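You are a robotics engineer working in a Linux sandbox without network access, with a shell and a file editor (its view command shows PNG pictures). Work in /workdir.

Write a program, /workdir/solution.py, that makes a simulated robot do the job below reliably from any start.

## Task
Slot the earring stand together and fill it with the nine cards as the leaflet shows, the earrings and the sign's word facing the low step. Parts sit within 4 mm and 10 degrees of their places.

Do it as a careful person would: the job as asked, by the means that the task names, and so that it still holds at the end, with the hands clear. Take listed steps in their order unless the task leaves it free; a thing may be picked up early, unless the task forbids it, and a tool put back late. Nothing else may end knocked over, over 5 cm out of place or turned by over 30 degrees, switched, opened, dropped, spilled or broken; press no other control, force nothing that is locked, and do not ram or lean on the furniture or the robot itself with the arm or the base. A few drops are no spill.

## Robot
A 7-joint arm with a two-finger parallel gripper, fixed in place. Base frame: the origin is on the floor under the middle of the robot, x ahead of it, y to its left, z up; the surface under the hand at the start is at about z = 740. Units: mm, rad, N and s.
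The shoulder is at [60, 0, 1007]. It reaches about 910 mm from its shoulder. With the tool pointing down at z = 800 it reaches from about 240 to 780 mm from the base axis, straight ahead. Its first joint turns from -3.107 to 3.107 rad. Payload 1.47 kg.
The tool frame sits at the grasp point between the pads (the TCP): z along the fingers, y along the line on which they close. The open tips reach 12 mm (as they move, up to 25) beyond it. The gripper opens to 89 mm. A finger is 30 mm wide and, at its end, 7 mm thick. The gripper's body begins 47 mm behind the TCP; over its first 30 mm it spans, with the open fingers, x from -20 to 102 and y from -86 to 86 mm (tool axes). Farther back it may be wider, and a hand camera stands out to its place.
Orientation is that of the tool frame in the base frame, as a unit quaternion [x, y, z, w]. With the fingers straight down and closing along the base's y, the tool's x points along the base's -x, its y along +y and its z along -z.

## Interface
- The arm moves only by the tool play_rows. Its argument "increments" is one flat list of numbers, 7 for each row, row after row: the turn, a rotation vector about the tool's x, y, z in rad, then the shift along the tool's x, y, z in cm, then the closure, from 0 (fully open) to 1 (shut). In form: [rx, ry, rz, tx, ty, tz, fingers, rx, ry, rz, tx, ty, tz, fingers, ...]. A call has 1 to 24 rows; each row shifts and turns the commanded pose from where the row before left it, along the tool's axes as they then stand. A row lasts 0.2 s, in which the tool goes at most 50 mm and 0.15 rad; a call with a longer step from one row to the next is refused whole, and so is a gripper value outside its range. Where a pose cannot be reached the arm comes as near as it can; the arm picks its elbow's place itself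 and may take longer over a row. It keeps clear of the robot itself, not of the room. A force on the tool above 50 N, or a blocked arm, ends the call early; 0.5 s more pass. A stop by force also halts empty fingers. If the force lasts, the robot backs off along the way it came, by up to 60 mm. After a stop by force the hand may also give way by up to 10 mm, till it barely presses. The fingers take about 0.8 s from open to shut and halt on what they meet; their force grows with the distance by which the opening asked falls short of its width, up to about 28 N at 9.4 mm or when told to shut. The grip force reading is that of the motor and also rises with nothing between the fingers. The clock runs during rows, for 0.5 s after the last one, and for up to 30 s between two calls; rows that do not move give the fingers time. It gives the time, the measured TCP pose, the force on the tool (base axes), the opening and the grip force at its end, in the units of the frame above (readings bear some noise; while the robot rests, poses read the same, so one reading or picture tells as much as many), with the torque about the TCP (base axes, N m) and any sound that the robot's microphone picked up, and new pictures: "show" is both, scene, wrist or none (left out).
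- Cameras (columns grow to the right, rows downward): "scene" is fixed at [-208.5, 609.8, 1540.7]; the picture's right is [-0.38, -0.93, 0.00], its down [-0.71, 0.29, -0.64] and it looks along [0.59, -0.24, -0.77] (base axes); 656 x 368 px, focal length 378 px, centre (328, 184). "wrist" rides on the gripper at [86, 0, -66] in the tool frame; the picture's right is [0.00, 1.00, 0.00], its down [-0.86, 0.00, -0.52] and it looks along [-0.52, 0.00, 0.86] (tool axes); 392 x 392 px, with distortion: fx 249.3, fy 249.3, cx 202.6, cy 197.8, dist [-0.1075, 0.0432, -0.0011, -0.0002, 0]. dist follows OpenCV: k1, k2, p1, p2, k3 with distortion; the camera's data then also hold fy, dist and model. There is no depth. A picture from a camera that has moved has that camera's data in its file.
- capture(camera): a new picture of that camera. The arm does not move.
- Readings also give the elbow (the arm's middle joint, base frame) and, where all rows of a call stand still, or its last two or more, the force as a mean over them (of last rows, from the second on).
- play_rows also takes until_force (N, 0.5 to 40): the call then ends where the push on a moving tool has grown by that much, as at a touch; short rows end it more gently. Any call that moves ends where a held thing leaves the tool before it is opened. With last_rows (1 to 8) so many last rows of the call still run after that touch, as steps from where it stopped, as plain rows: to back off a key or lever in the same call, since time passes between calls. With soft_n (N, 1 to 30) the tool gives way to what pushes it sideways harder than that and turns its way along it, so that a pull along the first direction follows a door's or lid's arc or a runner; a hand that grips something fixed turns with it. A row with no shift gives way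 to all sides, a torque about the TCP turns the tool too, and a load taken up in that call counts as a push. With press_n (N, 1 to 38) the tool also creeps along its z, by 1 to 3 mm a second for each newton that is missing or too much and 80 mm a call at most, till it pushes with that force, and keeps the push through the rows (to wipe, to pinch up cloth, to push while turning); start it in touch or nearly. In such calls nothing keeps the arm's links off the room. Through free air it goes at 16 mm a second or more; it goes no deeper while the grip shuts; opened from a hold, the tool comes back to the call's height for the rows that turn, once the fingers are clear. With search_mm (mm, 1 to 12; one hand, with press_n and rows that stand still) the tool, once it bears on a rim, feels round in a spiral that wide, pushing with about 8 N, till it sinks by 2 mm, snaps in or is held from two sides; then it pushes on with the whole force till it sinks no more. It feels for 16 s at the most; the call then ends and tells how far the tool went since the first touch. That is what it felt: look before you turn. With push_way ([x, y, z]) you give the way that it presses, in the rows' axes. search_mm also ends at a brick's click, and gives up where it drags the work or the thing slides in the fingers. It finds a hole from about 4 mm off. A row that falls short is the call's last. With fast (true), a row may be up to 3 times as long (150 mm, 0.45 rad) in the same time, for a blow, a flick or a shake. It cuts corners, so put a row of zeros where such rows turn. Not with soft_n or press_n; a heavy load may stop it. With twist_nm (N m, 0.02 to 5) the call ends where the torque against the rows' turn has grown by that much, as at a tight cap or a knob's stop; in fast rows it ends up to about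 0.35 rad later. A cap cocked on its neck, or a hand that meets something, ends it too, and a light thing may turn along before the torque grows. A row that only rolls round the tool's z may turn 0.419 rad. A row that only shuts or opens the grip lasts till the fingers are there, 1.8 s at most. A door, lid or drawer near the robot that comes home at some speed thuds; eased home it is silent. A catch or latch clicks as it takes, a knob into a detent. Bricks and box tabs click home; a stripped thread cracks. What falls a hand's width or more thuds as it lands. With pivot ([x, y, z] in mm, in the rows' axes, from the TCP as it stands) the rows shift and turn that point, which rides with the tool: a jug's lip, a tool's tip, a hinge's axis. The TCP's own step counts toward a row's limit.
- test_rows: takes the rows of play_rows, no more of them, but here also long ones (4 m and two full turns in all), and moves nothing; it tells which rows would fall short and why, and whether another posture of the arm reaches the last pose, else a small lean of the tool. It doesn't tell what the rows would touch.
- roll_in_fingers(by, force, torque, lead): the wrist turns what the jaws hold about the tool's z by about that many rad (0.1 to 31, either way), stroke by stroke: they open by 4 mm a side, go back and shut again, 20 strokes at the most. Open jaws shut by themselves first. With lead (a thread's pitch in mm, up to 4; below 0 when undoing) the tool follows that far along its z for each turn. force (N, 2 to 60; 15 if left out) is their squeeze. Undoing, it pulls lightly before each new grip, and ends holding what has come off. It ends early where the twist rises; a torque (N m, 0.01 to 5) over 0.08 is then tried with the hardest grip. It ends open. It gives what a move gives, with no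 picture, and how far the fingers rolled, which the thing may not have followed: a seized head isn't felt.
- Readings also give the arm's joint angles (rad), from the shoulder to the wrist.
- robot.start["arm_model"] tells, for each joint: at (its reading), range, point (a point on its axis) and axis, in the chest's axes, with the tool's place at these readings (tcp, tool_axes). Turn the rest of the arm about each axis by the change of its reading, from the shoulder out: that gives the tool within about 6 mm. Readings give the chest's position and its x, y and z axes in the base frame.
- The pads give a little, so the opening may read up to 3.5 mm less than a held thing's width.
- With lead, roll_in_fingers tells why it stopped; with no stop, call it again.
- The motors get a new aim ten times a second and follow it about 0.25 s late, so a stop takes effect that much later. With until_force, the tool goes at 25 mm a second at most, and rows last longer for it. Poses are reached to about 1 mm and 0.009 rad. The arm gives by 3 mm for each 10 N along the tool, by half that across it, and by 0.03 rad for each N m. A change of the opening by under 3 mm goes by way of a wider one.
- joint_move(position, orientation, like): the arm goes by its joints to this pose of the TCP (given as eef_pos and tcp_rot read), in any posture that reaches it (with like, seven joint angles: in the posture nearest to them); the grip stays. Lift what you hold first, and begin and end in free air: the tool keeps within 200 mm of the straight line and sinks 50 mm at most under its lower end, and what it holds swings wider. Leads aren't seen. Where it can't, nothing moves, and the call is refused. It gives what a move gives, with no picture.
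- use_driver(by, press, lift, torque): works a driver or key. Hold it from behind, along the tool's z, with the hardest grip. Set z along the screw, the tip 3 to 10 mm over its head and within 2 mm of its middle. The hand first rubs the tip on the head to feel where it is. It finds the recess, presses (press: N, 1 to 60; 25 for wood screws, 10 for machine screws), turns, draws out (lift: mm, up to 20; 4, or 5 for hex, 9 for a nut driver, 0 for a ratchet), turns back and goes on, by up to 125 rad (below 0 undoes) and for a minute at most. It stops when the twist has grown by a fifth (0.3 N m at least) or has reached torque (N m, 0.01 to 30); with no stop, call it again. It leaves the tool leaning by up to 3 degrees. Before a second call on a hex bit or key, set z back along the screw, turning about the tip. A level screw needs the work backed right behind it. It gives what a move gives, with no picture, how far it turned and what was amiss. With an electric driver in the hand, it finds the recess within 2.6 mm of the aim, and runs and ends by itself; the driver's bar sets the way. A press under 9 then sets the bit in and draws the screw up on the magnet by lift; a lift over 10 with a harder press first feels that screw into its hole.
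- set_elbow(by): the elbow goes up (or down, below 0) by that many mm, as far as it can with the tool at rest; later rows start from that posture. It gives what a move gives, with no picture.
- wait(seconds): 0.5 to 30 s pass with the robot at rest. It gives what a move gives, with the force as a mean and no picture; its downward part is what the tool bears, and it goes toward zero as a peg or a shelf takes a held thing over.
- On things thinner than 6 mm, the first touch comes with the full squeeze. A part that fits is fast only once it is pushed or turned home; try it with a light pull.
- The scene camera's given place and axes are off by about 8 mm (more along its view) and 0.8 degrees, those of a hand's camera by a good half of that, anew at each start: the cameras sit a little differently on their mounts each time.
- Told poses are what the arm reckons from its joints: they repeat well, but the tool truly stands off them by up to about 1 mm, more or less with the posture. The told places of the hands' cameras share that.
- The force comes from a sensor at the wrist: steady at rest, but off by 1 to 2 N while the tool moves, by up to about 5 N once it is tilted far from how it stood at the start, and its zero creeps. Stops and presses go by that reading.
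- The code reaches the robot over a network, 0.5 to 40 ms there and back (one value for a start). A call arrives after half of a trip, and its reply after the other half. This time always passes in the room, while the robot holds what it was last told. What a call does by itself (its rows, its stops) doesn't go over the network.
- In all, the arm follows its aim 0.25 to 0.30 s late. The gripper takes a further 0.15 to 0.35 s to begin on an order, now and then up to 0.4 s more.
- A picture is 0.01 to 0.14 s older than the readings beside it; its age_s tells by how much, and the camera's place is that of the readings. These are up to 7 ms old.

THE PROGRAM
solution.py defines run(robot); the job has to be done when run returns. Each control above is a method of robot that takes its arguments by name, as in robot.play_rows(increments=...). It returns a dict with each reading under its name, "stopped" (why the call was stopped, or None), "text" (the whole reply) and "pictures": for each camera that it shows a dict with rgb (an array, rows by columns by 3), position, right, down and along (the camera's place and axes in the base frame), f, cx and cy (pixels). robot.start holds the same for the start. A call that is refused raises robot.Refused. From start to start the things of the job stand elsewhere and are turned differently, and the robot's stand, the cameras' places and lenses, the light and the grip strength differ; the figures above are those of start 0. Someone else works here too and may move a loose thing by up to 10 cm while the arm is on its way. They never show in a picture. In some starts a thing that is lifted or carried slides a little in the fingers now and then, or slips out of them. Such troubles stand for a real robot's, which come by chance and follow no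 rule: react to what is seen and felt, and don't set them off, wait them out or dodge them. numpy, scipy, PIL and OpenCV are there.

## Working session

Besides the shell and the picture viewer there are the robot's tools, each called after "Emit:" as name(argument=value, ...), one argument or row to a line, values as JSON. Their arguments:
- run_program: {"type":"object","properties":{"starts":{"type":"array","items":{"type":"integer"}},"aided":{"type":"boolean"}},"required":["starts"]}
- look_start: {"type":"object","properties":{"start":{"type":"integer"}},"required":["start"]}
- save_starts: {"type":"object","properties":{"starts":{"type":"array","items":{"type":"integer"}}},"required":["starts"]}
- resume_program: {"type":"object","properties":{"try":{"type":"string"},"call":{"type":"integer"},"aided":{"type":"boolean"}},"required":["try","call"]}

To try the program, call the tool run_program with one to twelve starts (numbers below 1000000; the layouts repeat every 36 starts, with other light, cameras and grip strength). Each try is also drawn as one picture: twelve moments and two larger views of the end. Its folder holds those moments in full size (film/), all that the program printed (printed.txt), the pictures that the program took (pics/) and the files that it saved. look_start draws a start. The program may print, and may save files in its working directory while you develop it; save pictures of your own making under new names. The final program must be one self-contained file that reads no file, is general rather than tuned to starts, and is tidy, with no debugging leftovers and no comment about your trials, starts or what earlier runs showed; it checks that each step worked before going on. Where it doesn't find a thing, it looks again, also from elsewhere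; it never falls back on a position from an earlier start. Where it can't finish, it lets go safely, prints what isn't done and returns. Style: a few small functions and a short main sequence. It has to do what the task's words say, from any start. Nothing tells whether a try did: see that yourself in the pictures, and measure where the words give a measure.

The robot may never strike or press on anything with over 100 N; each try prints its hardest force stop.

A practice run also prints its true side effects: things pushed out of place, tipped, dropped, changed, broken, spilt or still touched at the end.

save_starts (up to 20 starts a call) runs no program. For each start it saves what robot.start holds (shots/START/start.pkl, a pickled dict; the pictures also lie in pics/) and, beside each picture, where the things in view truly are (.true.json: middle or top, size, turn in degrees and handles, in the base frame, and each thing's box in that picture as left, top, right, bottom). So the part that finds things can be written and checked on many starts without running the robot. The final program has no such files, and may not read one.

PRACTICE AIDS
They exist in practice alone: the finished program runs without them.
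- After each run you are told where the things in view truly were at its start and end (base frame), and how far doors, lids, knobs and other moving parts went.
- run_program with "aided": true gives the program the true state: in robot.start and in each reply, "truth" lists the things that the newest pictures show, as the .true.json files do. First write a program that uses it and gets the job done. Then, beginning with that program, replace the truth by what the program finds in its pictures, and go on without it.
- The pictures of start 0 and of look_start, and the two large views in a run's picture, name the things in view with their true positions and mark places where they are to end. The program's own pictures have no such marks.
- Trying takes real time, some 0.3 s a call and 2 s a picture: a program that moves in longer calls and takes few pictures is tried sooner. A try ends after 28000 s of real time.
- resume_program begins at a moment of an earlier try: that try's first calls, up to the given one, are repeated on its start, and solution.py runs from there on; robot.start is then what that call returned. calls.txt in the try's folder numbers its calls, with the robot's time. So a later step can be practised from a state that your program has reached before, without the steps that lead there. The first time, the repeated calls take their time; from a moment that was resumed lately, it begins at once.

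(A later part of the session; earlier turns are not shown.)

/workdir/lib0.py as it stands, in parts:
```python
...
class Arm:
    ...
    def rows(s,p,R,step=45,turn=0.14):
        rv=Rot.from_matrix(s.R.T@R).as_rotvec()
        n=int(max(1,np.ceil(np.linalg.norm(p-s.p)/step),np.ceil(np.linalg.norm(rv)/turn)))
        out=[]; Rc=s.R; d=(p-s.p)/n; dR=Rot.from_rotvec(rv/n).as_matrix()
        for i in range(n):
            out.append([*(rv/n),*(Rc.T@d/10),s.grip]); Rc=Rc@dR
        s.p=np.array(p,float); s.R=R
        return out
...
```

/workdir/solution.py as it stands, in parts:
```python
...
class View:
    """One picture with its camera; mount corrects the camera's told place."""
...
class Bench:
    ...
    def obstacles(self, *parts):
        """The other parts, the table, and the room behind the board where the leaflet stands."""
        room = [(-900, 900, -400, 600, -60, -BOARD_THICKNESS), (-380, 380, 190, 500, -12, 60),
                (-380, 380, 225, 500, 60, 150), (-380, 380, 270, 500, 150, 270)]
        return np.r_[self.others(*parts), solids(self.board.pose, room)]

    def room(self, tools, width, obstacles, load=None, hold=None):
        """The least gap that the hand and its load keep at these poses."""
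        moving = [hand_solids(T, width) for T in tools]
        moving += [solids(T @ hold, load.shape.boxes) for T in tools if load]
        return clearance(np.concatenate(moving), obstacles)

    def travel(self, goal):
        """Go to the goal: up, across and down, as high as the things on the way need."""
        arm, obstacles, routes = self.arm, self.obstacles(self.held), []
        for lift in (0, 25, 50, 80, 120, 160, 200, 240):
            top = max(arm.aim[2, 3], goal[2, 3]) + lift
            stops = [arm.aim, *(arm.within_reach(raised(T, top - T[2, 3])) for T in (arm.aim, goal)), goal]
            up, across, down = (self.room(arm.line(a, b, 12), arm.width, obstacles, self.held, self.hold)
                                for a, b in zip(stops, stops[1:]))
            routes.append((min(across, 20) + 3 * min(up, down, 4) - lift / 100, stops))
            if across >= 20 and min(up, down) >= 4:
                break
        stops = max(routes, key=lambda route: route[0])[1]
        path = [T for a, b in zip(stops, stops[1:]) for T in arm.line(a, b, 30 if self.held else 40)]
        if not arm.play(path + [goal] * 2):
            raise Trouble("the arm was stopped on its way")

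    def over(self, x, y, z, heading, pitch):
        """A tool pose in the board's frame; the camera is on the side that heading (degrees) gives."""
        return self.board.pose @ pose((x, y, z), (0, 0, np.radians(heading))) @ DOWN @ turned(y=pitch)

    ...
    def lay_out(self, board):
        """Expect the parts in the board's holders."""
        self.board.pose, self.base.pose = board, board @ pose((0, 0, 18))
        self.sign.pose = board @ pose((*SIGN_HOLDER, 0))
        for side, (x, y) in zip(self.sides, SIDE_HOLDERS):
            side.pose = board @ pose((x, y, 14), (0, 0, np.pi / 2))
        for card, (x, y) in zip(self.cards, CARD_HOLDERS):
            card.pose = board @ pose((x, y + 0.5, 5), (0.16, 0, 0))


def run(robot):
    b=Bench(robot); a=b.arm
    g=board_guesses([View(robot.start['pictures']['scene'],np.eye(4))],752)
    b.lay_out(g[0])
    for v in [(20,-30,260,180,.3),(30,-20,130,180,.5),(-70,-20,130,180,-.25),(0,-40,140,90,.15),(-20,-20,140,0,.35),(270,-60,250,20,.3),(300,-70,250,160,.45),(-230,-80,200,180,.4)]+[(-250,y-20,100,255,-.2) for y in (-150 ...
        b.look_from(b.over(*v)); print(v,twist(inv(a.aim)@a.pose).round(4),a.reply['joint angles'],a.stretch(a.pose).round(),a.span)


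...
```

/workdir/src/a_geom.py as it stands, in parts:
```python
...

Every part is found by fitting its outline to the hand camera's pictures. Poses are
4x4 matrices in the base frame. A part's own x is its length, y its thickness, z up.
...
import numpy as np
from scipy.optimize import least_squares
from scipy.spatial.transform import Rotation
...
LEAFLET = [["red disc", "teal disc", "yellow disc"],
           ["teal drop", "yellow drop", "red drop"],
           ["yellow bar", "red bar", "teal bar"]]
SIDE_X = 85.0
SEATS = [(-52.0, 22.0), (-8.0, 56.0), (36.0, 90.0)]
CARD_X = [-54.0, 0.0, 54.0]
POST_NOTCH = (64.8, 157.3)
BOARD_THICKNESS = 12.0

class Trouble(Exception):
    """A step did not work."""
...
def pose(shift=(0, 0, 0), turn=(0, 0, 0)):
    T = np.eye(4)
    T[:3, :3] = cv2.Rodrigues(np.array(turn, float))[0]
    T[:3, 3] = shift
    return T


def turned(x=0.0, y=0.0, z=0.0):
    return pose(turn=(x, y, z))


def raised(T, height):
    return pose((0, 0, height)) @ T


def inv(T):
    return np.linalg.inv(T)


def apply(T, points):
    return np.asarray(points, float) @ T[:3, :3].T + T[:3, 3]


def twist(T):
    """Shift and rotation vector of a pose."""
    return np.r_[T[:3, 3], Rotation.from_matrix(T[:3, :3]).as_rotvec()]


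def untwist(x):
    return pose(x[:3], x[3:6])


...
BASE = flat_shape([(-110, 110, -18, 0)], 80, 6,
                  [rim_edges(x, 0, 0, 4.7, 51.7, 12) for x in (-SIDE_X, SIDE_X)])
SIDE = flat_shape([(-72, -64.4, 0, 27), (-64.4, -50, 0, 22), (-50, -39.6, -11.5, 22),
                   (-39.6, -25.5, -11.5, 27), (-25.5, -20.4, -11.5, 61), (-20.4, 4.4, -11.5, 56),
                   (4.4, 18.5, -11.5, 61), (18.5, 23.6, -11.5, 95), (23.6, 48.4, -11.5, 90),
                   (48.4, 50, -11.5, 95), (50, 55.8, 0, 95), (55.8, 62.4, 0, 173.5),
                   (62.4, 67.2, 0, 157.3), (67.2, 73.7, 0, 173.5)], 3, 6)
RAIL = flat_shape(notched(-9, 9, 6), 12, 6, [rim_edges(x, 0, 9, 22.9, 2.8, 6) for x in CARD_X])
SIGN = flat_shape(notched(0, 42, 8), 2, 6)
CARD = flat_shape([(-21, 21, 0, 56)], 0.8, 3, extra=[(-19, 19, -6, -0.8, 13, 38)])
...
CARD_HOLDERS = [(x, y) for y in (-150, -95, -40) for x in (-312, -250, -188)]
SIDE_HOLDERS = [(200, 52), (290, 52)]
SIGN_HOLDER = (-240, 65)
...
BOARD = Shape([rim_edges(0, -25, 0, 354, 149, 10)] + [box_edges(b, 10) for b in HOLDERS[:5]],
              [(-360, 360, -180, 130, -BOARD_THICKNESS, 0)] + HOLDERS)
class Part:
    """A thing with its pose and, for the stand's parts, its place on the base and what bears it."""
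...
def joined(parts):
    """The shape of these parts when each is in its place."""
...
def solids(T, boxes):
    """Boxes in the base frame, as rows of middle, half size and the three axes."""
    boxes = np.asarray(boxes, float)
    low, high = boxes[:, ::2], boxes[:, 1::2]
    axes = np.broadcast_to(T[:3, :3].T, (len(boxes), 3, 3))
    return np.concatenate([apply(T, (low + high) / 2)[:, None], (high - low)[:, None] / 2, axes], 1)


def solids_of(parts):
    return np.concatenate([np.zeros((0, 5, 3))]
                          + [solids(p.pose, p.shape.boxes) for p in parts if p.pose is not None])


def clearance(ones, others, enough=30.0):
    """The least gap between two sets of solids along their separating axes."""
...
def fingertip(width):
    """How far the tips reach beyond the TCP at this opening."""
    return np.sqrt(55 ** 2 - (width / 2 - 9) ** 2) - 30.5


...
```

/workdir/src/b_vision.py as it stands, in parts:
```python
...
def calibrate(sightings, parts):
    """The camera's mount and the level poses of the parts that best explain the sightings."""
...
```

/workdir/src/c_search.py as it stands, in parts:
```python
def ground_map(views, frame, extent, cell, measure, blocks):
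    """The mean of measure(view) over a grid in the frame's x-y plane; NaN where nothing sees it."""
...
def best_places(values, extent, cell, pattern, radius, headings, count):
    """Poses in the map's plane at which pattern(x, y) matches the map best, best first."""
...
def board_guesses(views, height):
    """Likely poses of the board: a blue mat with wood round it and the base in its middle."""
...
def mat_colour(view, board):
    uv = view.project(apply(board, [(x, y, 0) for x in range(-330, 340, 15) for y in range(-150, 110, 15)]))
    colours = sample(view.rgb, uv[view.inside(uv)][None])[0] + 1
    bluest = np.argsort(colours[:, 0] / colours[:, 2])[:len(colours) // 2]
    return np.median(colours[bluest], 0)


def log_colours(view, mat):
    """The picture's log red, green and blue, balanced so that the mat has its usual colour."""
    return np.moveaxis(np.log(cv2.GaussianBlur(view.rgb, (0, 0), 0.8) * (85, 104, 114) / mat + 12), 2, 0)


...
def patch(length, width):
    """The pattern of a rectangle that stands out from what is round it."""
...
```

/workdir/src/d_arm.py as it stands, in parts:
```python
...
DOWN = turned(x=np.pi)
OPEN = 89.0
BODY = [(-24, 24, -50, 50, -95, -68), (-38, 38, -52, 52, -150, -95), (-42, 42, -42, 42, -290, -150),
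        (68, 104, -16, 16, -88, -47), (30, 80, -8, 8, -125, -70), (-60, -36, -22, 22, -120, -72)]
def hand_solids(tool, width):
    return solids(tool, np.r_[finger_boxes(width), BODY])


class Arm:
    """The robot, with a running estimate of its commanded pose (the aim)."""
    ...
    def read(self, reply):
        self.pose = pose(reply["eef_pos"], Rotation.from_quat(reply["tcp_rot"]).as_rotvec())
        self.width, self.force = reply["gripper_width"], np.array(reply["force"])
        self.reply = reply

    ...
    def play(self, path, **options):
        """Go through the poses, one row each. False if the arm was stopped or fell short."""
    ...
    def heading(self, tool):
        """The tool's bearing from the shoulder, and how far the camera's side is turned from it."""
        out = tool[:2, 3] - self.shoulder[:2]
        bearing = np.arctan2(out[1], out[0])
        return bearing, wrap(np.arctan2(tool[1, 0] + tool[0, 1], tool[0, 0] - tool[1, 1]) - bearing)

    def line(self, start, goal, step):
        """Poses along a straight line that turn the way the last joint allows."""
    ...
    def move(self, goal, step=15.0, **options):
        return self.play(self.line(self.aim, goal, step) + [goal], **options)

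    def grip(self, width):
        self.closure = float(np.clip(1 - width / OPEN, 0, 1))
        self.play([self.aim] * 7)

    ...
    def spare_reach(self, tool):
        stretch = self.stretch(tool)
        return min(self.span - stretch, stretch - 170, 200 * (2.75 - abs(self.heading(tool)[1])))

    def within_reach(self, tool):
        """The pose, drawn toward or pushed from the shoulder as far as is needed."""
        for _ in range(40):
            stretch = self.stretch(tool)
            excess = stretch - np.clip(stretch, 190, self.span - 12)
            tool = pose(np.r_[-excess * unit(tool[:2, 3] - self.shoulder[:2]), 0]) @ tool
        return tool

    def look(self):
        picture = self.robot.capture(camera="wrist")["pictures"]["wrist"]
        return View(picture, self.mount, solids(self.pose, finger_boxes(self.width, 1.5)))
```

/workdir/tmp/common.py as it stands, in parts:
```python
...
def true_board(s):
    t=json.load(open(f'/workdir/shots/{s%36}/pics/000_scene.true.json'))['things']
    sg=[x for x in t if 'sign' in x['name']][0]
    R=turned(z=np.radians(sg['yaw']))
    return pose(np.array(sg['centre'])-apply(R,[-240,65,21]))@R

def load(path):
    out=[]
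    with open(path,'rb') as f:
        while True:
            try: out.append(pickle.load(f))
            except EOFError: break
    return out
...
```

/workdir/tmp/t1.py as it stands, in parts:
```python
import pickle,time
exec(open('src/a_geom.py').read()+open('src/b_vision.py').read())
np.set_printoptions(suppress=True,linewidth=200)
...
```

View /workdir/tmp/v.png

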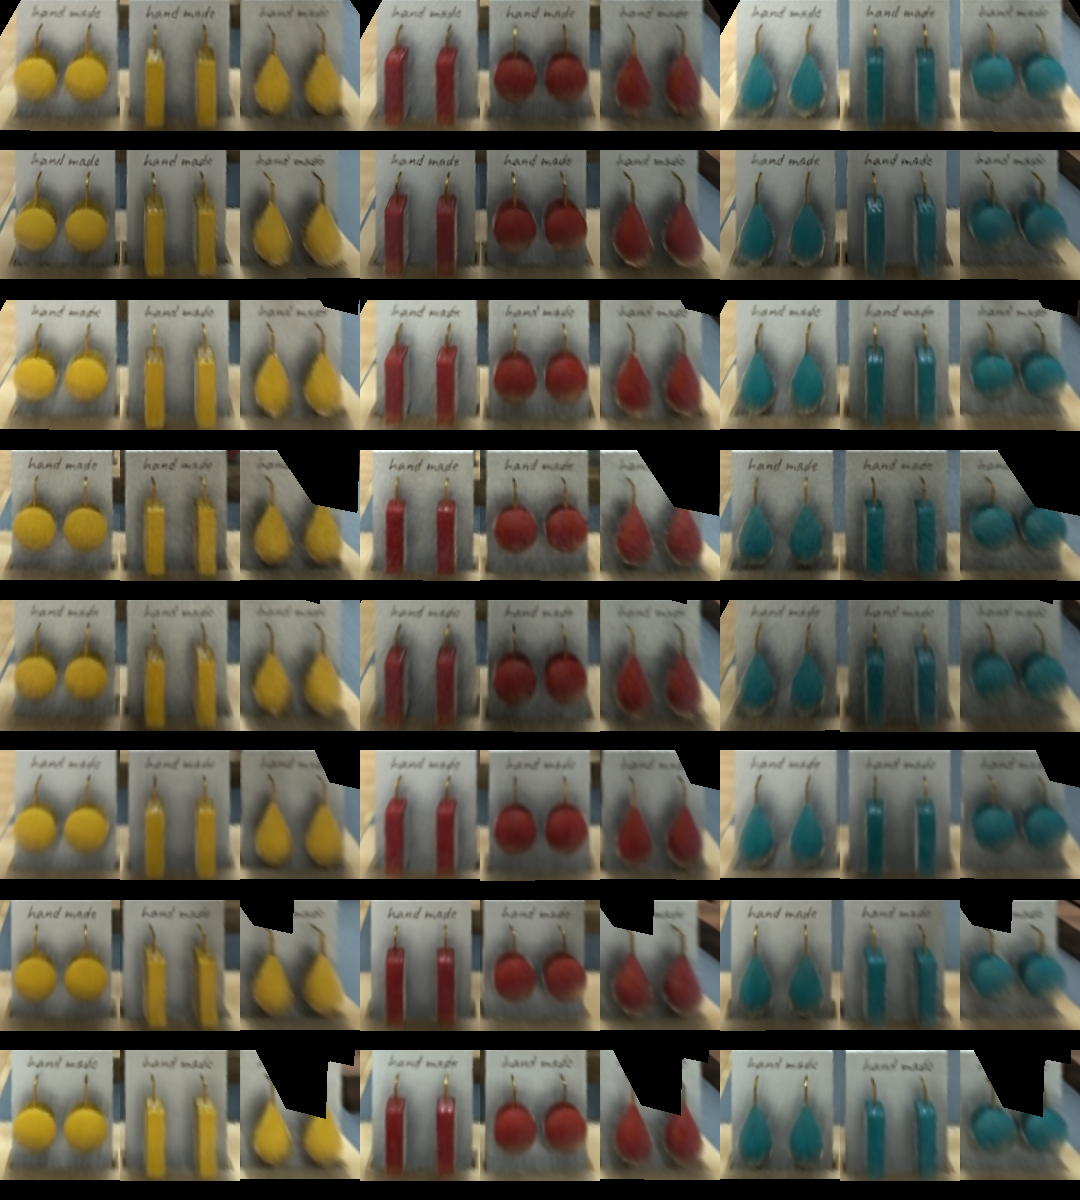

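```bash
cd /workdir; python - <<'EOF'
s=open('src/a_geom.py').read()
s=s.replace("from scipy.optimize import least_squares","from scipy.optimize import least_squares, linear_sum_assignment")
s=s.replace('''def inv(T):''','''def levelled(T):
    return pose(T[:3, 3], (0, 0, np.arctan2(T[1, 0], T[0, 0])))


def inv(T):''')
open('src/a_geom.py','w').write(s)
s=open('src/c_search.py').read()
s+='''COLOURS = {"red": lambda r, g, b: 1.0 * (r - g > 0.45), "teal": lambda r, g, b: 1.0 * (g - r > 0.35),
           "yellow": lambda r, g, b: 1.0 * (g - b > 0.65)}
EARRINGS = {"disc": lambda x, z: np.hypot(x, z - 29) < 8.5,
            "bar": lambda x, z: (abs(x) < 4.3) & (abs(z - 25.5) < 13.5),
            "drop": lambda x, z: (np.hypot(x, z - 23) < 7) | (z > 23) & (abs(x) < 0.42 * (40 - z))}


def likeness(name, T, views, mat, blocks):
    """How well the face of the card at T shows the earrings of that name, from 0 to 1."""
    colour, form = name.split()
    shown = ground_map(views, T @ pose((0, -5, 0), (np.pi / 2, 0, 0)), (-21, 22, 10, 44), 1,
                       lambda view: COLOURS[colour](*log_colours(view, mat)), blocks)
    x, z = np.meshgrid(np.arange(-21, 22), np.arange(10, 44))
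    drawn = EARRINGS[form](abs(x) - 10, z)
    return np.nansum(np.minimum(shown, drawn)) / (np.nansum(np.maximum(shown, drawn)) + 10)


'''
open('src/c_search.py','w').write(s)
s=open('src/d_arm.py').read()
s=s.replace('''    def grip(self, width):''','''    def untwine(self):
        """Put the elbow back on top; it drifts aside in the course of the rows."""
        bearing, turn = self.heading(self.aim)
        try:
            self.read(self.robot.joint_move(position=self.aim[:3, 3].tolist(),
                                            orientation=Rotation.from_matrix(self.aim[:3, :3]).as_quat().tolist(),
                                            like=[bearing, 0.3, 0, 1.7, 0, 1.1, -turn]))
        except self.robot.Refused:
            return
        self.aim, self.doubt = self.pose, 25 * self.SCATTER

    def grip(self, width):''')
open('src/d_arm.py','w').write(s)
EOF
cat > src/e_bench.py <<'EOF'
# ---------------------------------------------------------------- the bench

STILL = (1.2, 1.2, 0.6, 0.002, 0.002, 0.005)
SEEN = 0.5


class Bench:
    """What is known of the board and the parts, and the ways to move among them."""

    def __init__(self, robot):
        self.arm = Arm(robot)
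        self.board, self.base = Part("board", BOARD), Part("base", BASE, np.eye(4))
        self.sides = [Part(f"{name} side", SIDE, pose((x, 0, 0), (0, 0, np.pi / 2)), [self.base])
                      for name, x in (("left", -SIDE_X), ("right", SIDE_X))]
        self.rails = [Part(f"{name} rail", RAIL, pose((0, y, z + 3)), self.sides)
                      for name, (y, z) in zip(("low", "middle", "top"), SEATS)]
        self.cards = [Part(name, CARD, rail.place @ pose((x, 0, 0)), [rail])
                      for rail, row in zip(self.rails, LEAFLET) for name, x in zip(row, CARD_X)]
        self.sign = Part("sign", SIGN, pose((0, POST_NOTCH[0], POST_NOTCH[1] - 8)), self.sides)
        self.parts = [self.board, self.base, *self.sides, *self.rails, *self.cards, self.sign]
        self.base.seated = True
        self.held = self.hold = self.mat = None

    def others(self, *parts):
        if self.held:
            self.held.pose = self.arm.pose @ self.hold
        return solids_of([p for p in self.parts if p not in parts])

    def obstacles(self, *parts):
        """The other parts, the table, and the room behind the board where the leaflet stands."""
        room = [(-900, 900, -400, 600, -60, -BOARD_THICKNESS), (-380, 380, 190, 500, -12, 60),
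                (-380, 380, 225, 500, 60, 150), (-380, 380, 270, 500, 150, 270)]
        return np.r_[self.others(*parts), solids(self.board.pose, room)]

    def room(self, tools, width, obstacles, load=None, hold=None, enough=30.0):
        """The least gap that the hand and its load keep at these poses."""
        moving = [hand_solids(T, width) for T in tools]
        moving += [solids(T @ hold, load.shape.boxes) for T in tools if load]
        return clearance(np.concatenate(moving), obstacles, enough)

    def route(self, goal):
        """The stops on the way to the goal: up, across and down, as high as the things need."""
        arm, obstacles, routes = self.arm, self.obstacles(self.held), []
        for lift in (0, 25, 50, 80, 120, 160, 200, 240):
            top = max(arm.aim[2, 3], goal[2, 3]) + lift
            stops = [arm.aim, *(arm.within_reach(raised(T, top - T[2, 3])) for T in (arm.aim, goal)), goal]
            up, across, down = (self.room(arm.line(a, b, 12), arm.width, obstacles, self.held, self.hold)
                                for a, b in zip(stops, stops[1:]))
            routes.append((min(across, 20) + 3 * min(up, down, 4) - lift / 100, stops))
            if across >= 20 and min(up, down) >= 4:
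                break
        return max(routes, key=lambda route: route[0])[1]

    def untwine(self):
        arm = self.arm
        for lift in range(0, 300, 30):
            above = arm.within_reach(raised(arm.aim, lift))
            if self.room([above], arm.width, self.obstacles(self.held), self.held, self.hold, 55) >= 55:
                arm.move(above, 30)
                return arm.untwine()

    def travel(self, goal):
        arm = self.arm
        if abs(arm.reply["joint angles"][2]) > 0.7:
            self.untwine()
        stops = self.route(goal)
        path = [T for a, b in zip(stops, stops[1:]) for T in arm.line(a, b, 25 if self.held else 40)]
        if not arm.play(path + [goal] * 2):
            raise Trouble("the arm was stopped on its way")

    def over(self, x, y, z, heading, pitch):
        """A tool pose in the board's frame; the camera is on the side that heading (degrees) gives."""
        return self.board.pose @ pose((x, y, z), (0, 0, np.radians(heading))) @ DOWN @ turned(y=pitch)

    def look_from(self, tool):
        self.travel(self.arm.within_reach(tool))
        return self.arm.look()

    def refit(self, part, views, sigma, pivot=(0, 0, 0)):
        """Correct a part's pose if the pictures show it about there."""
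        T, score = fit(part.shape, part.pose, views, self.others(part), sigma, pivot)
        if score > SEEN:
            part.pose = T
        return score > SEEN

    def places(self, views, measure, size, height, extent, count):
        """Level poses at which the pictures show a patch of that colour and size."""
        frame = raised(self.board.pose, height)
        values = ground_map(views, frame, extent, 4, lambda v: measure(*log_colours(v, self.mat)), self.others())
        headings = np.radians(np.arange(-90, 90, 2))
        return [frame @ T for T in best_places(values, extent, 4, patch(*size), np.hypot(*size) / 2 + 20,
                                               headings, count)]


# ---------------------------------------------------------------- the survey

def lay_out(bench, board):
    """Expect the parts in the board's holders."""
    bench.board.pose = board
    bench.sign.pose = board @ pose((*SIGN_HOLDER, 0))
    for side, (x, y) in zip(bench.sides, SIDE_HOLDERS):
        side.pose = board @ pose((x, y, 14), (0, 0, np.pi / 2))
    for card, (x, y) in zip(bench.cards, CARD_HOLDERS):
        card.pose = board @ pose((x, y + 0.5, 6), (0.125, 0, 0))


def find_board(bench):
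    scene = View(bench.arm.robot.start["pictures"]["scene"])
    for guess in board_guesses([scene], TABLE + BOARD_THICKNESS):
        lay_out(bench, guess)
        view = bench.look_from(bench.over(20, -30, 260, 180, 0.3))
        bench.mat = mat_colour(view, guess)
        place, = bench.places([view], walnut, (220, 160), 18, (-270, 270, -220, 200), 1)
        T, score = fit(BASE, place, [view], solids_of([]), (5, 5, 8, 0.012, 0.012, 0.025))
        if score > SEEN:
            bench.base.pose = raised(levelled(T), place[2, 3] - T[2, 3])
            lay_out(bench, raised(bench.base.pose, -18))
            return view
    raise Trouble("the board was not found")


def find_mount(bench, views):
    sightings = []
    for view, part in itertools.product(views, (bench.board, bench.base)):
        blocks = bench.others(part, bench.board)
        T, score = fit(part.shape, part.pose, [view], blocks, (8, 8, 8, 0.012, 0.012, 0.015))
        sightings += [(part, view, T, blocks)] * int(score > 0.55)
    bench.arm.mount, (board, bench.base.pose) = calibrate(sightings, [bench.board, bench.base])
    lay_out(bench, board)
    for view in views:
        view.pose = view.told @ bench.arm.mount


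def name_cards(bench, above):
    fronts = [bench.look_from(bench.over(-250, y - 20, 105, 255, -0.2)) for y in (-150, -95, -40)]
    for card in bench.cards:
        bench.refit(card, [above] + fronts, (1, 1, 1, 0.04, 0.01, 0.02))
    table = [[likeness(other.name, card.pose, [fronts[i // 3]], bench.mat, bench.others(card))
              for i, card in enumerate(bench.cards)] for other in bench.cards]
    poses = [bench.cards[i].pose for i in linear_sum_assignment(table, maximize=True)[1]]
    note("cards", np.sort(table)[:, -2:].T.round(2))
    for card, T in zip(bench.cards, poses):
        card.pose = T


def find_rails(bench, views):
    found = []
    for place in bench.places(views, walnut, (200, 24), 12, (-420, 500, -260, 200), 8):
        fits = [fit(RAIL, raised(place, -5) @ turned(x=roll), views, bench.others(), (6, 3, 6, 0.15, 0.03, 0.025))
                for roll in (0, 0.45, -0.45, np.pi / 2, -np.pi / 2)]
        found.append(max(fits, key=lambda f: f[1]))
    missing = [rail for rail in bench.rails if rail.pose is None]
    for T, score in sorted(found, key=lambda f: -f[1]):
        if missing and clearance(solids(T, RAIL.boxes), solids_of(bench.rails)) > -4:
            missing.pop(0).pose = T


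def survey(bench):
    views = [find_board(bench)]
    for stop in [(250, -40, 260, 180, 0.5), (330, -60, 260, 110, 0.4), (0, -40, 140, 90, 0.15),
                 (30, -20, 130, 180, 0.5), (-70, -20, 130, 180, -0.25), (-230, -80, 200, 180, 0.4)]:
        views.append(bench.look_from(bench.over(*stop)))
    find_mount(bench, views)
    name_cards(bench, views[-1])
    bench.refit(bench.sign, views, (8, 1, 0.5, 0.03, 0.003, 0.01))
    for side in bench.sides:
        bench.refit(side, views, (1, 1, 0.5, 0.02, 0.005, 0.01))
    find_rails(bench, views[:3])


EOF
sed -i 's/^BOARD_THICKNESS = 12.0/TABLE, BOARD_THICKNESS = 740.0, 12.0/' src/a_geom.py
cat > src/f_job.py <<'EOF'
# ---------------------------------------------------------------- handling

class Handling:
    """How a kind of part is gripped and put in.

    The fingers come from above at one of the spots along its x and reach down to the height
    low. play is how far it may lean where it stands, depth how far it goes into its place.
    """

    def __init__(self, spots, low, thickness, opening, play, depth):
        self.spots, self.low, self.thickness, self.opening = spots, low, thickness, opening
        self.play, self.depth = play, depth

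    def grasps(self):
        """Tool poses in the part's frame, at the pick and once it is held, the best first."""
        options = []
        pitches = (0, 0.15, -0.15, 0.3, -0.3, 0.45, -0.45, 0.6, -0.6)
        for x, side, pitch, lean in itertools.product(self.spots, (0, np.pi), pitches, {0, self.play, -self.play}):
            tips = pose((x, 0, self.low + 16 * abs(np.sin(pitch))), (0, 0, side)) @ DOWN @ turned(y=pitch)
            held = tips @ pose((0, 0, -fingertip(self.thickness)))
            cost = abs(x - self.spots[0]) / 60 + abs(pitch - 0.04) + 5 * abs(lean)
            options.append((cost, turned(x=lean) @ held, held))
        return sorted(options, key=lambda option: option[0])


HANDLING = {SIDE: Handling([62], 143, 6, 26, 0, 11.5), RAIL: Handling([0, 18, -18, 36, -36], -6, 24, 36, 0, 11),
            CARD: Handling([0], 41, 1.6, 18, 0, 9), SIGN: Handling([0, 20, -20, 40, -40], 17, 4, 24, 0.1, 24)}


def target(part):
    """Where the part is to sit, by the parts that bear it."""
    left, right = (apply(s.pose @ inv(s.place) @ part.place, (x, 0, 0))
                   for s, x in ((part.supports[0], -SIDE_X), (part.supports[-1], SIDE_X)))
    return pose((left + right) / 2, (0, 0, np.arctan2(*(right - left)[1::-1])))


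def plan(bench, part, goal):
    """The merit, the part's pose and the grasp that have room and reach at both ends."""
    arm, how, obstacles, plans = bench.arm, HANDLING[part.shape], bench.obstacles(part), []
    poses = [part.pose] + [part.pose @ turned(z=np.pi)] * (part.shape is RAIL)
    for (cost, grasp, held), T in itertools.product(how.grasps(), poses):
        tools = [raised(tool, h) for tool in (T @ grasp, goal @ held) for h in (0, how.depth + 12)]
        spare = min(arm.spare_reach(tool) for tool in tools)
        if spare > 4 and (not plans or -cost > max(p[0] for p in plans)):
            gap = min(bench.room(tools, how.opening, obstacles, enough=8) + 3,
                      clearance(np.concatenate([solids(tool, BODY) for tool in tools]), obstacles) - 2)
            turn = max(abs(arm.heading(tool)[1]) for tool in tools)
            plans.append((-cost - 0.4 * max(5 - gap, 0) - 0.02 * max(25 - spare, 0) - 0.03 * turn, T, grasp, held))
    return max(plans, key=lambda p: p[0], default=(-np.inf, None, None, None))


def pick(bench, part, goal):
    arm, how = bench.arm, HANDLING[part.shape]
    merit, part.pose, grasp, held = plan(bench, part, goal)
    if merit < -2.5:
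        raise Trouble("there is no room to grip it")
    arm.closure = 1 - how.opening / OPEN
    view = bench.look_from(raised(part.pose @ grasp, part.shape.corners[:, 2].max() - how.low + 15))
    bench.refit(part, [view], (1.5, 1, 0.5, 0.01, 0.004, 0.008), grasp[:3, 3])
    arm.move(arm.within_reach(raised(part.pose @ grasp, part.shape.corners[:, 2].max() - how.low + 5)))
    if not arm.move(part.pose @ grasp, 4, until_force=6):
        raise Trouble("the fingers met something")
    arm.grip(0)
    note("gripped", part.name, arm.width, arm.force, arm.reply["gripper_force"])
    slid = twist(inv(arm.pose @ inv(grasp)) @ part.pose) * (1, 0, 1, 0, 1, 0)
    bench.held, bench.hold = part, inv(held) @ untwist(slid)
    if not arm.move(raised(arm.aim, 20), 4, until_force=12):
        raise Trouble("it did not come free")


def see_stand(bench, view, part):
    stand = [p for p in bench.parts if p.seated]
    T, score = fit(joined(stand), bench.base.pose, [view], bench.others(*stand), (2, 2, 0.6, 0.002, 0.002, 0.01))
    moved = T @ inv(bench.base.pose)
    for p in stand:
        p.pose = moved @ p.pose
    for p in part.supports:
        bench.refit(p, [view], (0.4, 0.4, 0.3, 0.008, 0.002, 0.003))


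def see_hold(bench, view):
    part = bench.held
    bench.others()
    T, score = fit(part.shape, part.pose, [view], bench.others(part), (1, 0.5, 1, 0.008, 0.01, 0.008),
                   apply(inv(bench.hold), (0, 0, 15)))
    bench.hold = inv(bench.arm.pose) @ T


def insert(bench, part):
    arm, how = bench.arm, HANDLING[part.shape]
    bench.travel(raised(target(part) @ inv(bench.hold), how.depth + 12))
    view = arm.look()
    see_hold(bench, view)
    see_stand(bench, view, part)
    home = target(part) @ inv(bench.hold)
    arm.move(raised(home, how.depth + 3), 4)
    arm.move(raised(home, -3), 1.5, until_force=4)
    note("inserted", part.name, (twist(inv(home) @ arm.pose) * K).round(1), arm.force)
    arm.grip(how.thickness + 10)
    bench.held, part.pose, part.seated = None, target(part), True
    arm.move(arm.within_reach(raised(arm.aim, 45)), 10)


def run(robot):
    bench = Bench(robot)
    survey(bench)
    for part in bench.parts[2:]:
        pick(bench, part, target(part))
        insert(bench, part)
EOF
cat > tmp/dbg.py <<'EOF'


import pickle as _pickle
K = np.array([1, 1, 1, 57.3, 57.3, 57.3])
_notes = None
def note(*a):
    print(_rec.n, *a, file=_notes, flush=True)
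class _Rec:
    def __init__(s, r):
        s._r = r; s.start = r.start; s.Refused = r.Refused; s._f = open('log.pkl', 'wb'); _pickle.dump(('start', {}, r.start), s._f); s.n = 0
        s.fits = open('fits.pkl', 'wb')
    def __getattr__(s, name):
        def call(**kw):
            try:
                out = getattr(s._r, name)(**kw)
            except s.Refused as e:
                note('   # REFUSED', name, e); s.n += 1; _pickle.dump((name, kw, {'refused': str(e)}), s._f); raise
            s.n += 1
            _pickle.dump((name, kw, out), s._f); s._f.flush()
            extra = [l for l in out['text'].split('\n') if l.split(':')[0] not in ('time','eef_pos','tcp_rot','force','moment','gripper_width','gripper_force','joint angles','elbow','chest position','chest axes',"joints allow a turn about the tool's z of",'taken','mean force')]
            if extra: note('   #', name, out.get('time'), extra, '|', out['stopped'])
            return out
        return call
_names = {id(BASE): 'BASE', id(SIDE): 'SIDE', id(RAIL): 'RAIL', id(SIGN): 'SIGN', id(CARD): 'CARD', id(BOARD): 'BOARD'}
_fit = fit
def fit(shape, guess, views, blocks, sigma, pivot=(0, 0, 0), *a, **k):
    import sys
    T, score = _fit(shape, guess, views, blocks, sigma, pivot, *a, **k)
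    f = sys._getframe(1); who = f.f_code.co_name
    while who in ('refit', '<listcomp>', '<genexpr>', 'best_fit'): f = f.f_back; who = f.f_code.co_name
    nm = _names.get(id(shape), 'STAND')
    _pickle.dump(dict(n=_rec.n, who=who, shape=nm, geom=(shape.edges, shape.boxes) if nm == 'STAND' else None, guess=guess, T=T, score=score, views=[(v.call, v.pose) for v in views], blocks=blocks.astype('f4'), sigma=sigma, pivot=pivot, mat=_bench.mat, board=_bench.board.pose), _rec.fits); _rec.fits.flush()
    if who not in ('find_mount', 'find_rails', 'name_cards'):
        note('  fit', who, nm, round(score, 2), (twist(inv(guess @ pose(pivot)) @ T @ pose(pivot)) * K).round(1))
    return T, score
_look = Arm.look
def _look2(self):
    v = _look(self); v.call = _rec.n; return v
Arm.look = _look2
_binit = Bench.__init__
def _binit2(self, robot):
    global _bench
    _binit(self, robot); _bench = self
Bench.__init__ = _binit2
_tinit = Trouble.__init__
Trouble.__init__ = lambda s, *a: (note('TROUBLE', *a), _tinit(s, *a))[1]
_run = run
def run(robot):
    global _rec, _notes
    np.set_printoptions(suppress=True, linewidth=200)
    _notes = open('notes.txt', 'w')
    _rec = _Rec(robot)
    _run(_rec)
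EOF
cat > tmp/build.sh <<'EOF'
cd /workdir; cat src/*.py tmp/dbg.py > solution.py; python -m pyflakes solution.py 2>/dev/null | head
EOF
sh tmp/build.sh; python -c "import solution"
```

```text
(no output)
```

Emit:
run_program(
  starts=[8],
  aided=true,
)

```text
start 8: the program crashed; ended at 57 s after 28 calls; force stops 0; side effects: none; picture: runs/009_start8/film.png
truly, at the start (base frame, mm): stepped side middle [504.0, 370.0, 847.0], turned -45.0 degrees; stepped side middle [568.0, 306.0, 847.0], turned -45.0 degrees; slotted rail middle [385.0, 187.0, 761.0], turned -45.0 degrees; red disc earring card middle [77.0, 579.0, 786.0], turned -45.0 degrees; teal disc earring card middle [160.0, 574.0, 786.0], turned -45.0 degrees; yellow disc earring card middle [-5.0, 584.0, 786.0], turned -45.0 degrees; slotted rail middle [424.0, 226.0, 761.0], turned -45.0 degrees; teal drop earring card middle [72.0, 662.0, 786.0], turned -45.0 degrees; yellow drop earring card middle [82.0, 496.0, 786.0], turned -45.0 degrees; red drop earring card middle [121.0, 535.0, 786.0], turned -45.0 degrees; slotted rail middle [462.0, 264.0, 761.0], turned -45.0 degrees; yellow bar earring card middle [38.0, 540.0, 786.0], turned -45.0 degrees; red bar earring card middle [33.0, 623.0, 786.0], turned -45.0 degrees; teal bar earring card middle [116.0, 618.0, 786.0], turned -45.0 degrees; earrings sign middle [202.0, 689.0, 773.0], turned -45.0 degrees; earring stand base middle [325.0, 474.0, 761.0], turned -45.0 degrees
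truly, at the end (base frame, mm): stepped side middle [202.0, 582.0, 770.0], turned 135.0 degrees; stepped side middle [568.0, 306.0, 847.0], turned -45.0 degrees; slotted rail middle [385.0, 187.0, 761.0], turned -45.0 degrees; red disc earring card middle [77.0, 579.0, 785.0], turned -45.0 degrees; teal disc earring card middle [160.0, 574.0, 785.0], turned -45.0 degrees; yellow disc earring card middle [-6.0, 584.0, 785.0], turned -45.0 degrees; slotted rail middle [424.0, 226.0, 761.0], turned -45.0 degrees; teal drop earring card middle [72.0, 662.0, 785.0], turned -45.0 degrees; yellow drop earring card middle [82.0, 496.0, 785.0], turned -45.0 degrees; red drop earring card middle [121.0, 535.0, 785.0], turned -45.0 degrees; slotted rail middle [462.0, 264.0, 761.0], turned -45.0 degrees; yellow bar earring card middle [38.0, 540.0, 785.0], turned -45.0 degrees; red bar earring card middle [33.0, 623.0, 785.0], turned -45.0 degrees; teal bar earring card middle [116.0, 618.0, 785.0], turned -45.0 degrees; earrings sign middle [202.0, 689.0, 773.0], turned -45.0 degrees; earring stand base middle [325.0, 474.0, 761.0], turned -45.0 degrees
Traceback (most recent call last):
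  File "solution.py", line 933, in run
    _run(_rec)
    ~~~~^^^^^^
  File "solution.py", line 880, in run
    insert(bench, part)
    ~~~~~~^^^^^^^^^^^^^
  File "solution.py", line 862, in insert
    bench.travel(raised(target(part) @ inv(bench.hold), how.depth + 12))
    ~~~~~~~~~~~~^^^^^^^^^^^^^^^^^^^^^^^^^^^^^^^^^^^^^^^^^^^^^^^^^^^^^^^^
  File "solution.py", line 670, in travel
    raise Trouble("the arm was stopped on its way")
<run_path>.Trouble: the arm was stopped on its way
```

```bash
cd /workdir; cat runs/009_start8/notes.txt; cat runs/009_start8/calls.txt | cut -c1-150 | tail -12; wc -l solution.py
```

```text
2   fit find_board BASE 0.85 [-3.1  2.3  7.5 -0.1 -0.1  0.2]
20 cards [[0.5  0.48 0.5  0.5  0.51 0.5  0.56 0.54 0.56]
 [0.88 0.77 0.86 0.79 0.71 0.74 0.62 0.66 0.69]]
20   fit survey SIGN 0.63 [-0.3  0.5 -0.1  0.6 -0.  -0.2]
20   fit survey SIDE 0.77 [-0.3  0.   0.1  0.1 -0.   0. ]
20   fit survey SIDE 0.7 [-0.3 -0.   0.  -0.1 -0.1  0. ]
23   fit pick SIDE 0.76 [ 1.9  0.5 -0.  -0.2 -0.1 -0.1]
26 gripped left side 6.1 [-0.3  0.2  0.1] 27.6
28    # play_rows 57.4 ['stopped in row 18: the held thing left the tool; the commanded pose is now the measured one'] | stopped in row 18: the held thing left the tool; the commanded pose is now the measured one
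28 TROUBLE the arm was stopped on its way
17 32.2 s play_rows
18 32.2 s capture
19 34.0 s play_rows
20 34.0 s capture
21 42.5 s play_rows
22 44.9 s play_rows
23 44.9 s capture
24 45.9 s play_rows
25 48.5 s play_rows
26 51.1 s play_rows
27 53.0 s play_rows
28 57.4 s play_rows
933 solution.py
```

View /workdir/runs/009_start8/film.png

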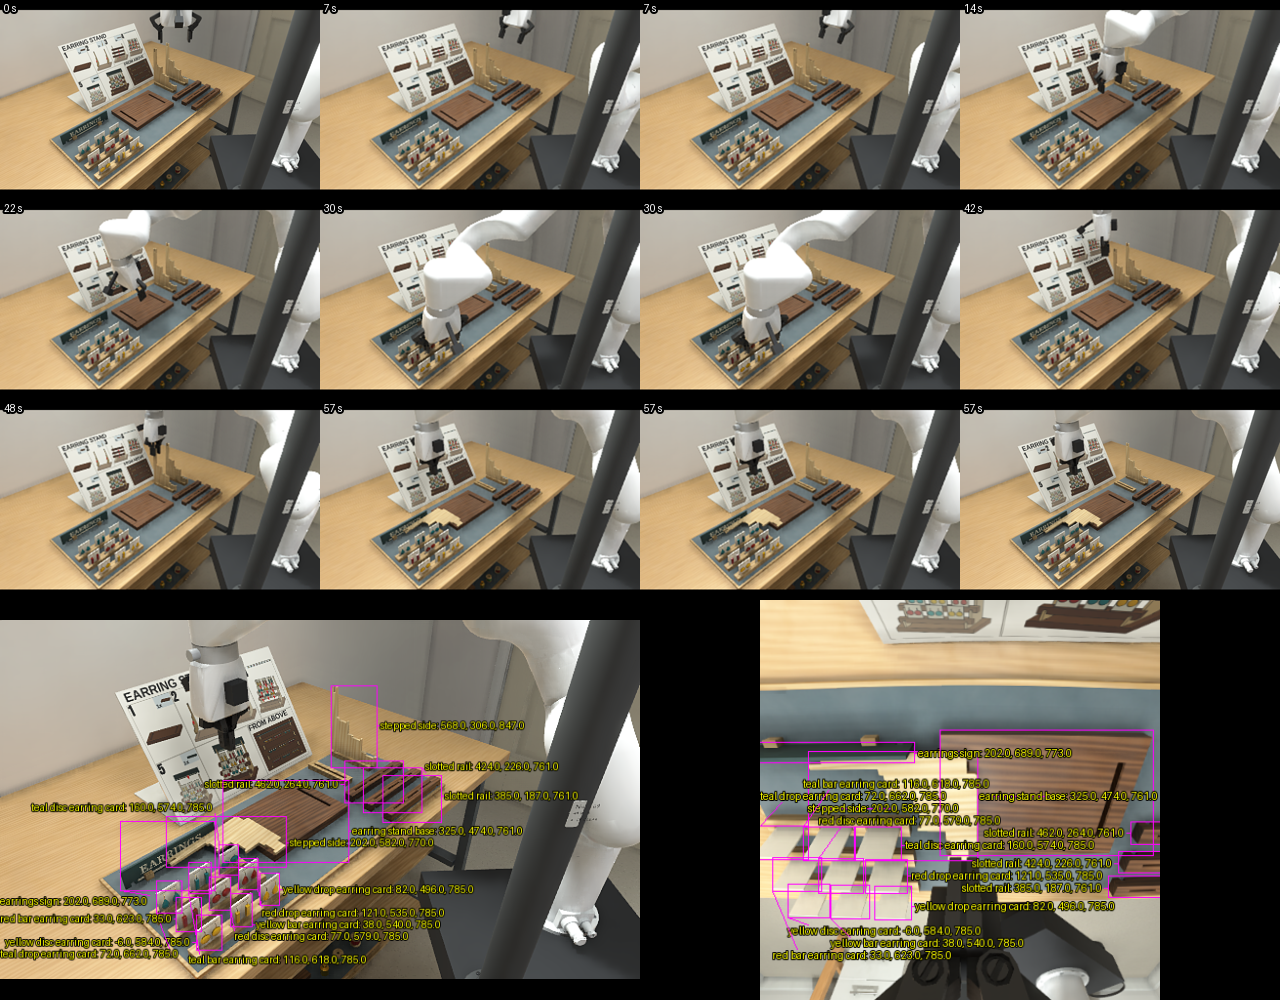

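```bash
cd /workdir; cat > tmp/calls.py <<'EOF'
exec(open('/workdir/tmp/common.py').read())
d=sys.argv[1]; a=int(sys.argv[2]); b=int(sys.argv[3])
s=int(d.rstrip('/').split('start')[1].split('_')[0]); TB=true_board(s)
L=load(f'{d}/log.pkl')
for i,(n,k,r) in enumerate(L):
    if a<=i<=b:
        if 'eef_pos' in r:
            T=inv(TB)@pose(r['eef_pos'],Rotation.from_quat(r['tcp_rot']).as_rotvec())
            print(i,n,r['time'],len(k.get('increments',[]))//7,{x:y for x,y in k.items() if x not in('increments','position','orientation','like')},T[:3,3].round(1),'z',T[:3,2].round(3),'hd',round(np.degrees(np.arctan2(T[1,0],T[0,0])),1),'F',r['force'],'M',r['moment'],'w',r['gripper_width'],r['gripper_force'],(r['stopped'] or '')[:60])
            if len(sys.argv)>4: print(np.reshape(k.get('increments',[]),(-1,7)).round(3))
        else: print(i,n)
EOF
python tmp/calls.py runs/009_start8 22 27; python tmp/calls.py runs/009_start8 28 28 v; ls runs/009_start8/film
```

```text
22 play_rows 44.9 9 {} [200.9 114.  227.9] z [-0.003  0.003 -1.   ] hd 90.2 F [-0.2, 0.0, 0.0] M [-0.01, -0.03, 0.01] w 25.6 0.1 
23 capture
24 play_rows 45.9 2 {} [199.6 116.  217.8] z [-0.003  0.003 -1.   ] hd 90.2 F [0.0, 0.1, -0.2] M [-0.02, 0.0, 0.01] w 25.6 0.1 
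25 play_rows 48.5 10 {'until_force': 6} [200.  116.  182.9] z [-0.003  0.003 -1.   ] hd 90.2 F [-0.3, 0.1, 0.3] M [-0.01, -0.04, 0.01] w 25.6 0.0 
26 play_rows 51.1 7 {} [200.  116.  182.8] z [-0.003  0.003 -1.   ] hd 90.2 F [-0.3, 0.2, 0.1] M [-0.01, -0.03, 0.01] w 6.1 27.6 
27 play_rows 53.0 7 {'until_force': 12} [200.  116.1 202.3] z [-0.003  0.003 -1.   ] hd 90.2 F [-0.2, 0.2, -0.7] M [-0.01, -0.05, 0.0] w 6.1 27.4 
28 play_rows 57.4 18 {} [-84.1  61.7 209.6] z [-0.001  0.003 -1.   ] hd 90.2 F [0.0, 0.0, 0.1] M [0.01, -0.01, 0.01] w 0.0 22.8 stopped in row 18: the held thing left the tool; the command
[[ 0.    -0.    -0.     0.005  0.003 -1.614  1.   ]
 [ 0.    -0.    -0.     0.005  0.003 -1.614  1.   ]
 [ 0.    -0.    -0.    -0.448 -2.372 -0.005  1.   ]
 [ 0.    -0.    -0.    -0.448 -2.372 -0.005  1.   ]
 [ 0.    -0.    -0.    -0.448 -2.372 -0.004  1.   ]
 [ 0.    -0.    -0.    -0.448 -2.372 -0.004  1.   ]
 [ 0.    -0.    -0.    -0.448 -2.372 -0.004  1.   ]
 [ 0.    -0.    -0.    -0.448 -2.372 -0.003  1.   ]
 [ 0.    -0.    -0.    -0.448 -2.372 -0.003  1.   ]
 [ 0.    -0.    -0.    -0.448 -2.372 -0.002  1.   ]
 [ 0.    -0.    -0.    -0.448 -2.372 -0.002  1.   ]
 [ 0.    -0.    -0.    -0.448 -2.372 -0.002  1.   ]
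 [ 0.    -0.    -0.    -0.448 -2.372 -0.001  1.   ]
 [ 0.    -0.    -0.    -0.448 -2.372 -0.001  1.   ]
 [ 0.    -0.    -0.    -0.001  0.     1.25   1.   ]
 [ 0.     0.    -0.    -0.001  0.     1.25   1.   ]
 [ 0.     0.    -0.     0.     0.     0.     1.   ]
 [-0.     0.    -0.     0.     0.     0.     1.   ]]
00_0s.png
01_7s.png
02_7s.png
03_14s.png
04_22s.png
05_30s.png
06_30s.png
07_42s.png
08_48s.png
09_57s.png
10_57s.png
11_57s.png
```

Emit:
run_program(
  starts=[12,15,22],
  aided=true,
)

```text
start 12: the program ran to its end; ended at 443 s after 214 calls; force stops 0; side effects: none; picture: runs/010_start12/film.png
truly, at the start (base frame, mm): stepped side middle [575.0, 299.0, 847.0], turned -45.0 degrees; stepped side middle [639.0, 235.0, 847.0], turned -45.0 degrees; slotted rail middle [456.0, 117.0, 761.0], turned -45.0 degrees; red disc earring card middle [148.0, 509.0, 786.0], turned -45.0 degrees; teal disc earring card middle [231.0, 504.0, 786.0], turned -45.0 degrees; yellow disc earring card middle [65.0, 514.0, 786.0], turned -45.0 degrees; slotted rail middle [494.0, 155.0, 761.0], turned -45.0 degrees; teal drop earring card middle [143.0, 591.0, 786.0], turned -45.0 degrees; yellow drop earring card middle [153.0, 426.0, 786.0], turned -45.0 degrees; red drop earring card middle [192.0, 465.0, 786.0], turned -45.0 degrees; slotted rail middle [532.0, 193.0, 761.0], turned -45.0 degrees; yellow bar earring card middle [109.0, 470.0, 786.0], turned -45.0 degrees; red bar earring card middle [104.0, 552.0, 786.0], turned -45.0 degrees; teal bar earring card middle [187.0, 547.0, 786.0], turned -45.0 degrees; earrings sign middle [272.0, 619.0, 773.0], turned -45.0 degrees
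truly, at the end (base frame, mm): stepped side middle [336.0, 463.0, 851.0], turned -45.0 degrees; stepped side middle [456.0, 343.0, 851.0], turned -45.0 degrees; slotted rail middle [421.0, 428.0, 863.0], turned 135.0 degrees; red disc earring card middle [316.0, 400.0, 823.0], turned -45.0 degrees; teal disc earring card middle [354.0, 362.0, 823.0], turned -45.0 degrees; yellow disc earring card middle [392.0, 324.0, 823.0], turned -45.0 degrees; slotted rail middle [390.0, 397.0, 829.0], turned 135.0 degrees; teal drop earring card middle [347.0, 430.0, 857.0], turned -45.0 degrees; yellow drop earring card middle [385.0, 393.0, 857.0], turned -45.0 degrees; red drop earring card middle [423.0, 355.0, 857.0], turned -45.0 degrees; slotted rail middle [359.0, 366.0, 795.0], turned 135.0 degrees; yellow bar earring card middle [378.0, 462.0, 891.0], turned -45.0 degrees; red bar earring card middle [416.0, 424.0, 891.0], turned -45.0 degrees; teal bar earring card middle [454.0, 386.0, 891.0], turned -45.0 degrees; earrings sign middle [442.0, 449.0, 941.0], turned -45.0 degrees; earring stand base middle [396.0, 403.0, 761.0], turned -45.0 degrees

start 15: the program ran to its end; ended at 439 s after 210 calls; force stops 0; side effects: none; picture: runs/010_start15/film.png
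truly, at the start (base frame, mm): stepped side middle [540.0, 334.0, 847.0], turned -45.0 degrees; stepped side middle [603.0, 271.0, 847.0], turned -45.0 degrees; slotted rail middle [421.0, 152.0, 761.0], turned -45.0 degrees; red disc earring card middle [113.0, 544.0, 786.0], turned -45.0 degrees; teal disc earring card middle [195.0, 539.0, 786.0], turned -45.0 degrees; yellow disc earring card middle [30.0, 549.0, 786.0], turned -45.0 degrees; slotted rail middle [459.0, 190.0, 761.0], turned -45.0 degrees; teal drop earring card middle [107.0, 626.0, 786.0], turned -45.0 degrees; yellow drop earring card middle [117.0, 461.0, 786.0], turned -45.0 degrees; red drop earring card middle [156.0, 500.0, 786.0], turned -45.0 degrees; slotted rail middle [497.0, 228.0, 761.0], turned -45.0 degrees; yellow bar earring card middle [74.0, 505.0, 786.0], turned -45.0 degrees; red bar earring card middle [69.0, 588.0, 786.0], turned -45.0 degrees; teal bar earring card middle [151.0, 583.0, 786.0], turned -45.0 degrees; earrings sign middle [237.0, 654.0, 773.0], turned -45.0 degrees; earring stand base middle [361.0, 438.0, 761.0], turned -45.0 degrees
truly, at the end (base frame, mm): stepped side middle [300.0, 498.0, 851.0], turned -45.0 degrees; stepped side middle [421.0, 378.0, 851.0], turned -45.0 degrees; slotted rail middle [385.0, 463.0, 863.0], turned 135.0 degrees; red disc earring card middle [281.0, 435.0, 823.0], turned -45.0 degrees; teal disc earring card middle [319.0, 397.0, 823.0], turned -45.0 degrees; yellow disc earring card middle [357.0, 359.0, 823.0], turned -45.0 degrees; slotted rail middle [354.0, 432.0, 829.0], turned 135.0 degrees; teal drop earring card middle [311.0, 465.0, 857.0], turned -45.0 degrees; yellow drop earring card middle [350.0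, 427.0, 857.0], turned -45.0 degrees; red drop earring card middle [387.0, 390.0, 857.0], turned -45.0 degrees; slotted rail middle [323.0, 401.0, 795.0], turned 135.0 degrees; yellow bar earring card middle [342.0, 497.0, 891.0], turned -45.0 degrees; red bar earring card middle [380.0, 459.0, 891.0], turned -45.0 degrees; teal bar earring card middle [419.0, 421.0, 891.0], turned -45.0 degrees; earrings sign middle [406.0, 484.0, 941.0], turned -45.0 degrees; earring stand base middle [361.0, 439.0, 761.0], turned -45.0 degrees

start 22: the program ran to its end; ended at 434 s after 214 calls; force stops 0; side effects: none; picture: runs/010_start22/film.png
truly, at the start (base frame, mm): stepped side middle [504.0, 299.0, 847.0], turned -45.0 degrees; stepped side middle [568.0, 235.0, 847.0], turned -45.0 degrees; slotted rail middle [385.0, 117.0, 761.0], turned -45.0 degrees; red disc earring card middle [77.0, 509.0, 786.0], turned -45.0 degrees; teal disc earring card middle [160.0, 504.0, 786.0], turned -45.0 degrees; yellow disc earring card middle [-5.0, 514.0, 786.0], turned -45.0 degrees; slotted rail middle [424.0, 155.0, 761.0], turned -45.0 degrees; teal drop earring card middle [72.0, 591.0, 786.0], turned -45.0 degrees; yellow drop earring card middle [82.0, 426.0, 786.0], turned -45.0 degrees; red drop earring card middle [121.0, 465.0, 786.0], turned -45.0 degrees; slotted rail middle [462.0, 193.0, 761.0], turned -45.0 degrees; yellow bar earring card middle [38.0, 470.0, 786.0], turned -45.0 degrees; red bar earring card middle [33.0, 552.0, 786.0], turned -45.0 degrees; teal bar earring card middle [116.0, 547.0, 786.0], turned -45.0 degrees; earrings sign middle [202.0, 619.0, 773.0], turned -45.0 degrees; earring stand board middle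 [308.0, 385.0, 753.0], turned -45.0 degrees
truly, at the end (base frame, mm): stepped side middle [265.0, 463.0, 851.0], turned -45.0 degrees; stepped side middle [385.0, 343.0, 851.0], turned -45.0 degrees; slotted rail middle [432.0, 180.0, 761.0], turned -49.0 degrees; red disc earring card middle [245.0, 399.0, 823.0], turned -45.0 degrees; teal disc earring card middle [282.0, 361.0, 823.0], turned -45.0 degrees; yellow disc earring card middle [321.0, 323.0, 823.0], turned -45.0 degrees; slotted rail middle [318.0, 396.0, 829.0], turned 135.0 degrees; teal drop earring card middle [275.0, 430.0, 857.0], turned -45.0 degrees; yellow drop earring card middle [313.0, 392.0, 857.0], turned -45.0 degrees; red drop earring card middle [351.0, 354.0, 857.0], turned -45.0 degrees; slotted rail middle [287.0, 365.0, 795.0], turned 135.0 degrees; yellow bar earring card middle [289.0, 445.0, 774.0], turned -46.0 degrees; red bar earring card middle [328.0, 407.0, 774.0], turned -46.0 degrees; teal bar earring card middle [365.0, 369.0, 774.0], turned -46.0 degrees; earrings sign middle [370.0, 449.0, 941.0], turned -45.0 degrees; earring stand base middle [325.0, 403.0, 761.0], turned -45.0 degrees
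```

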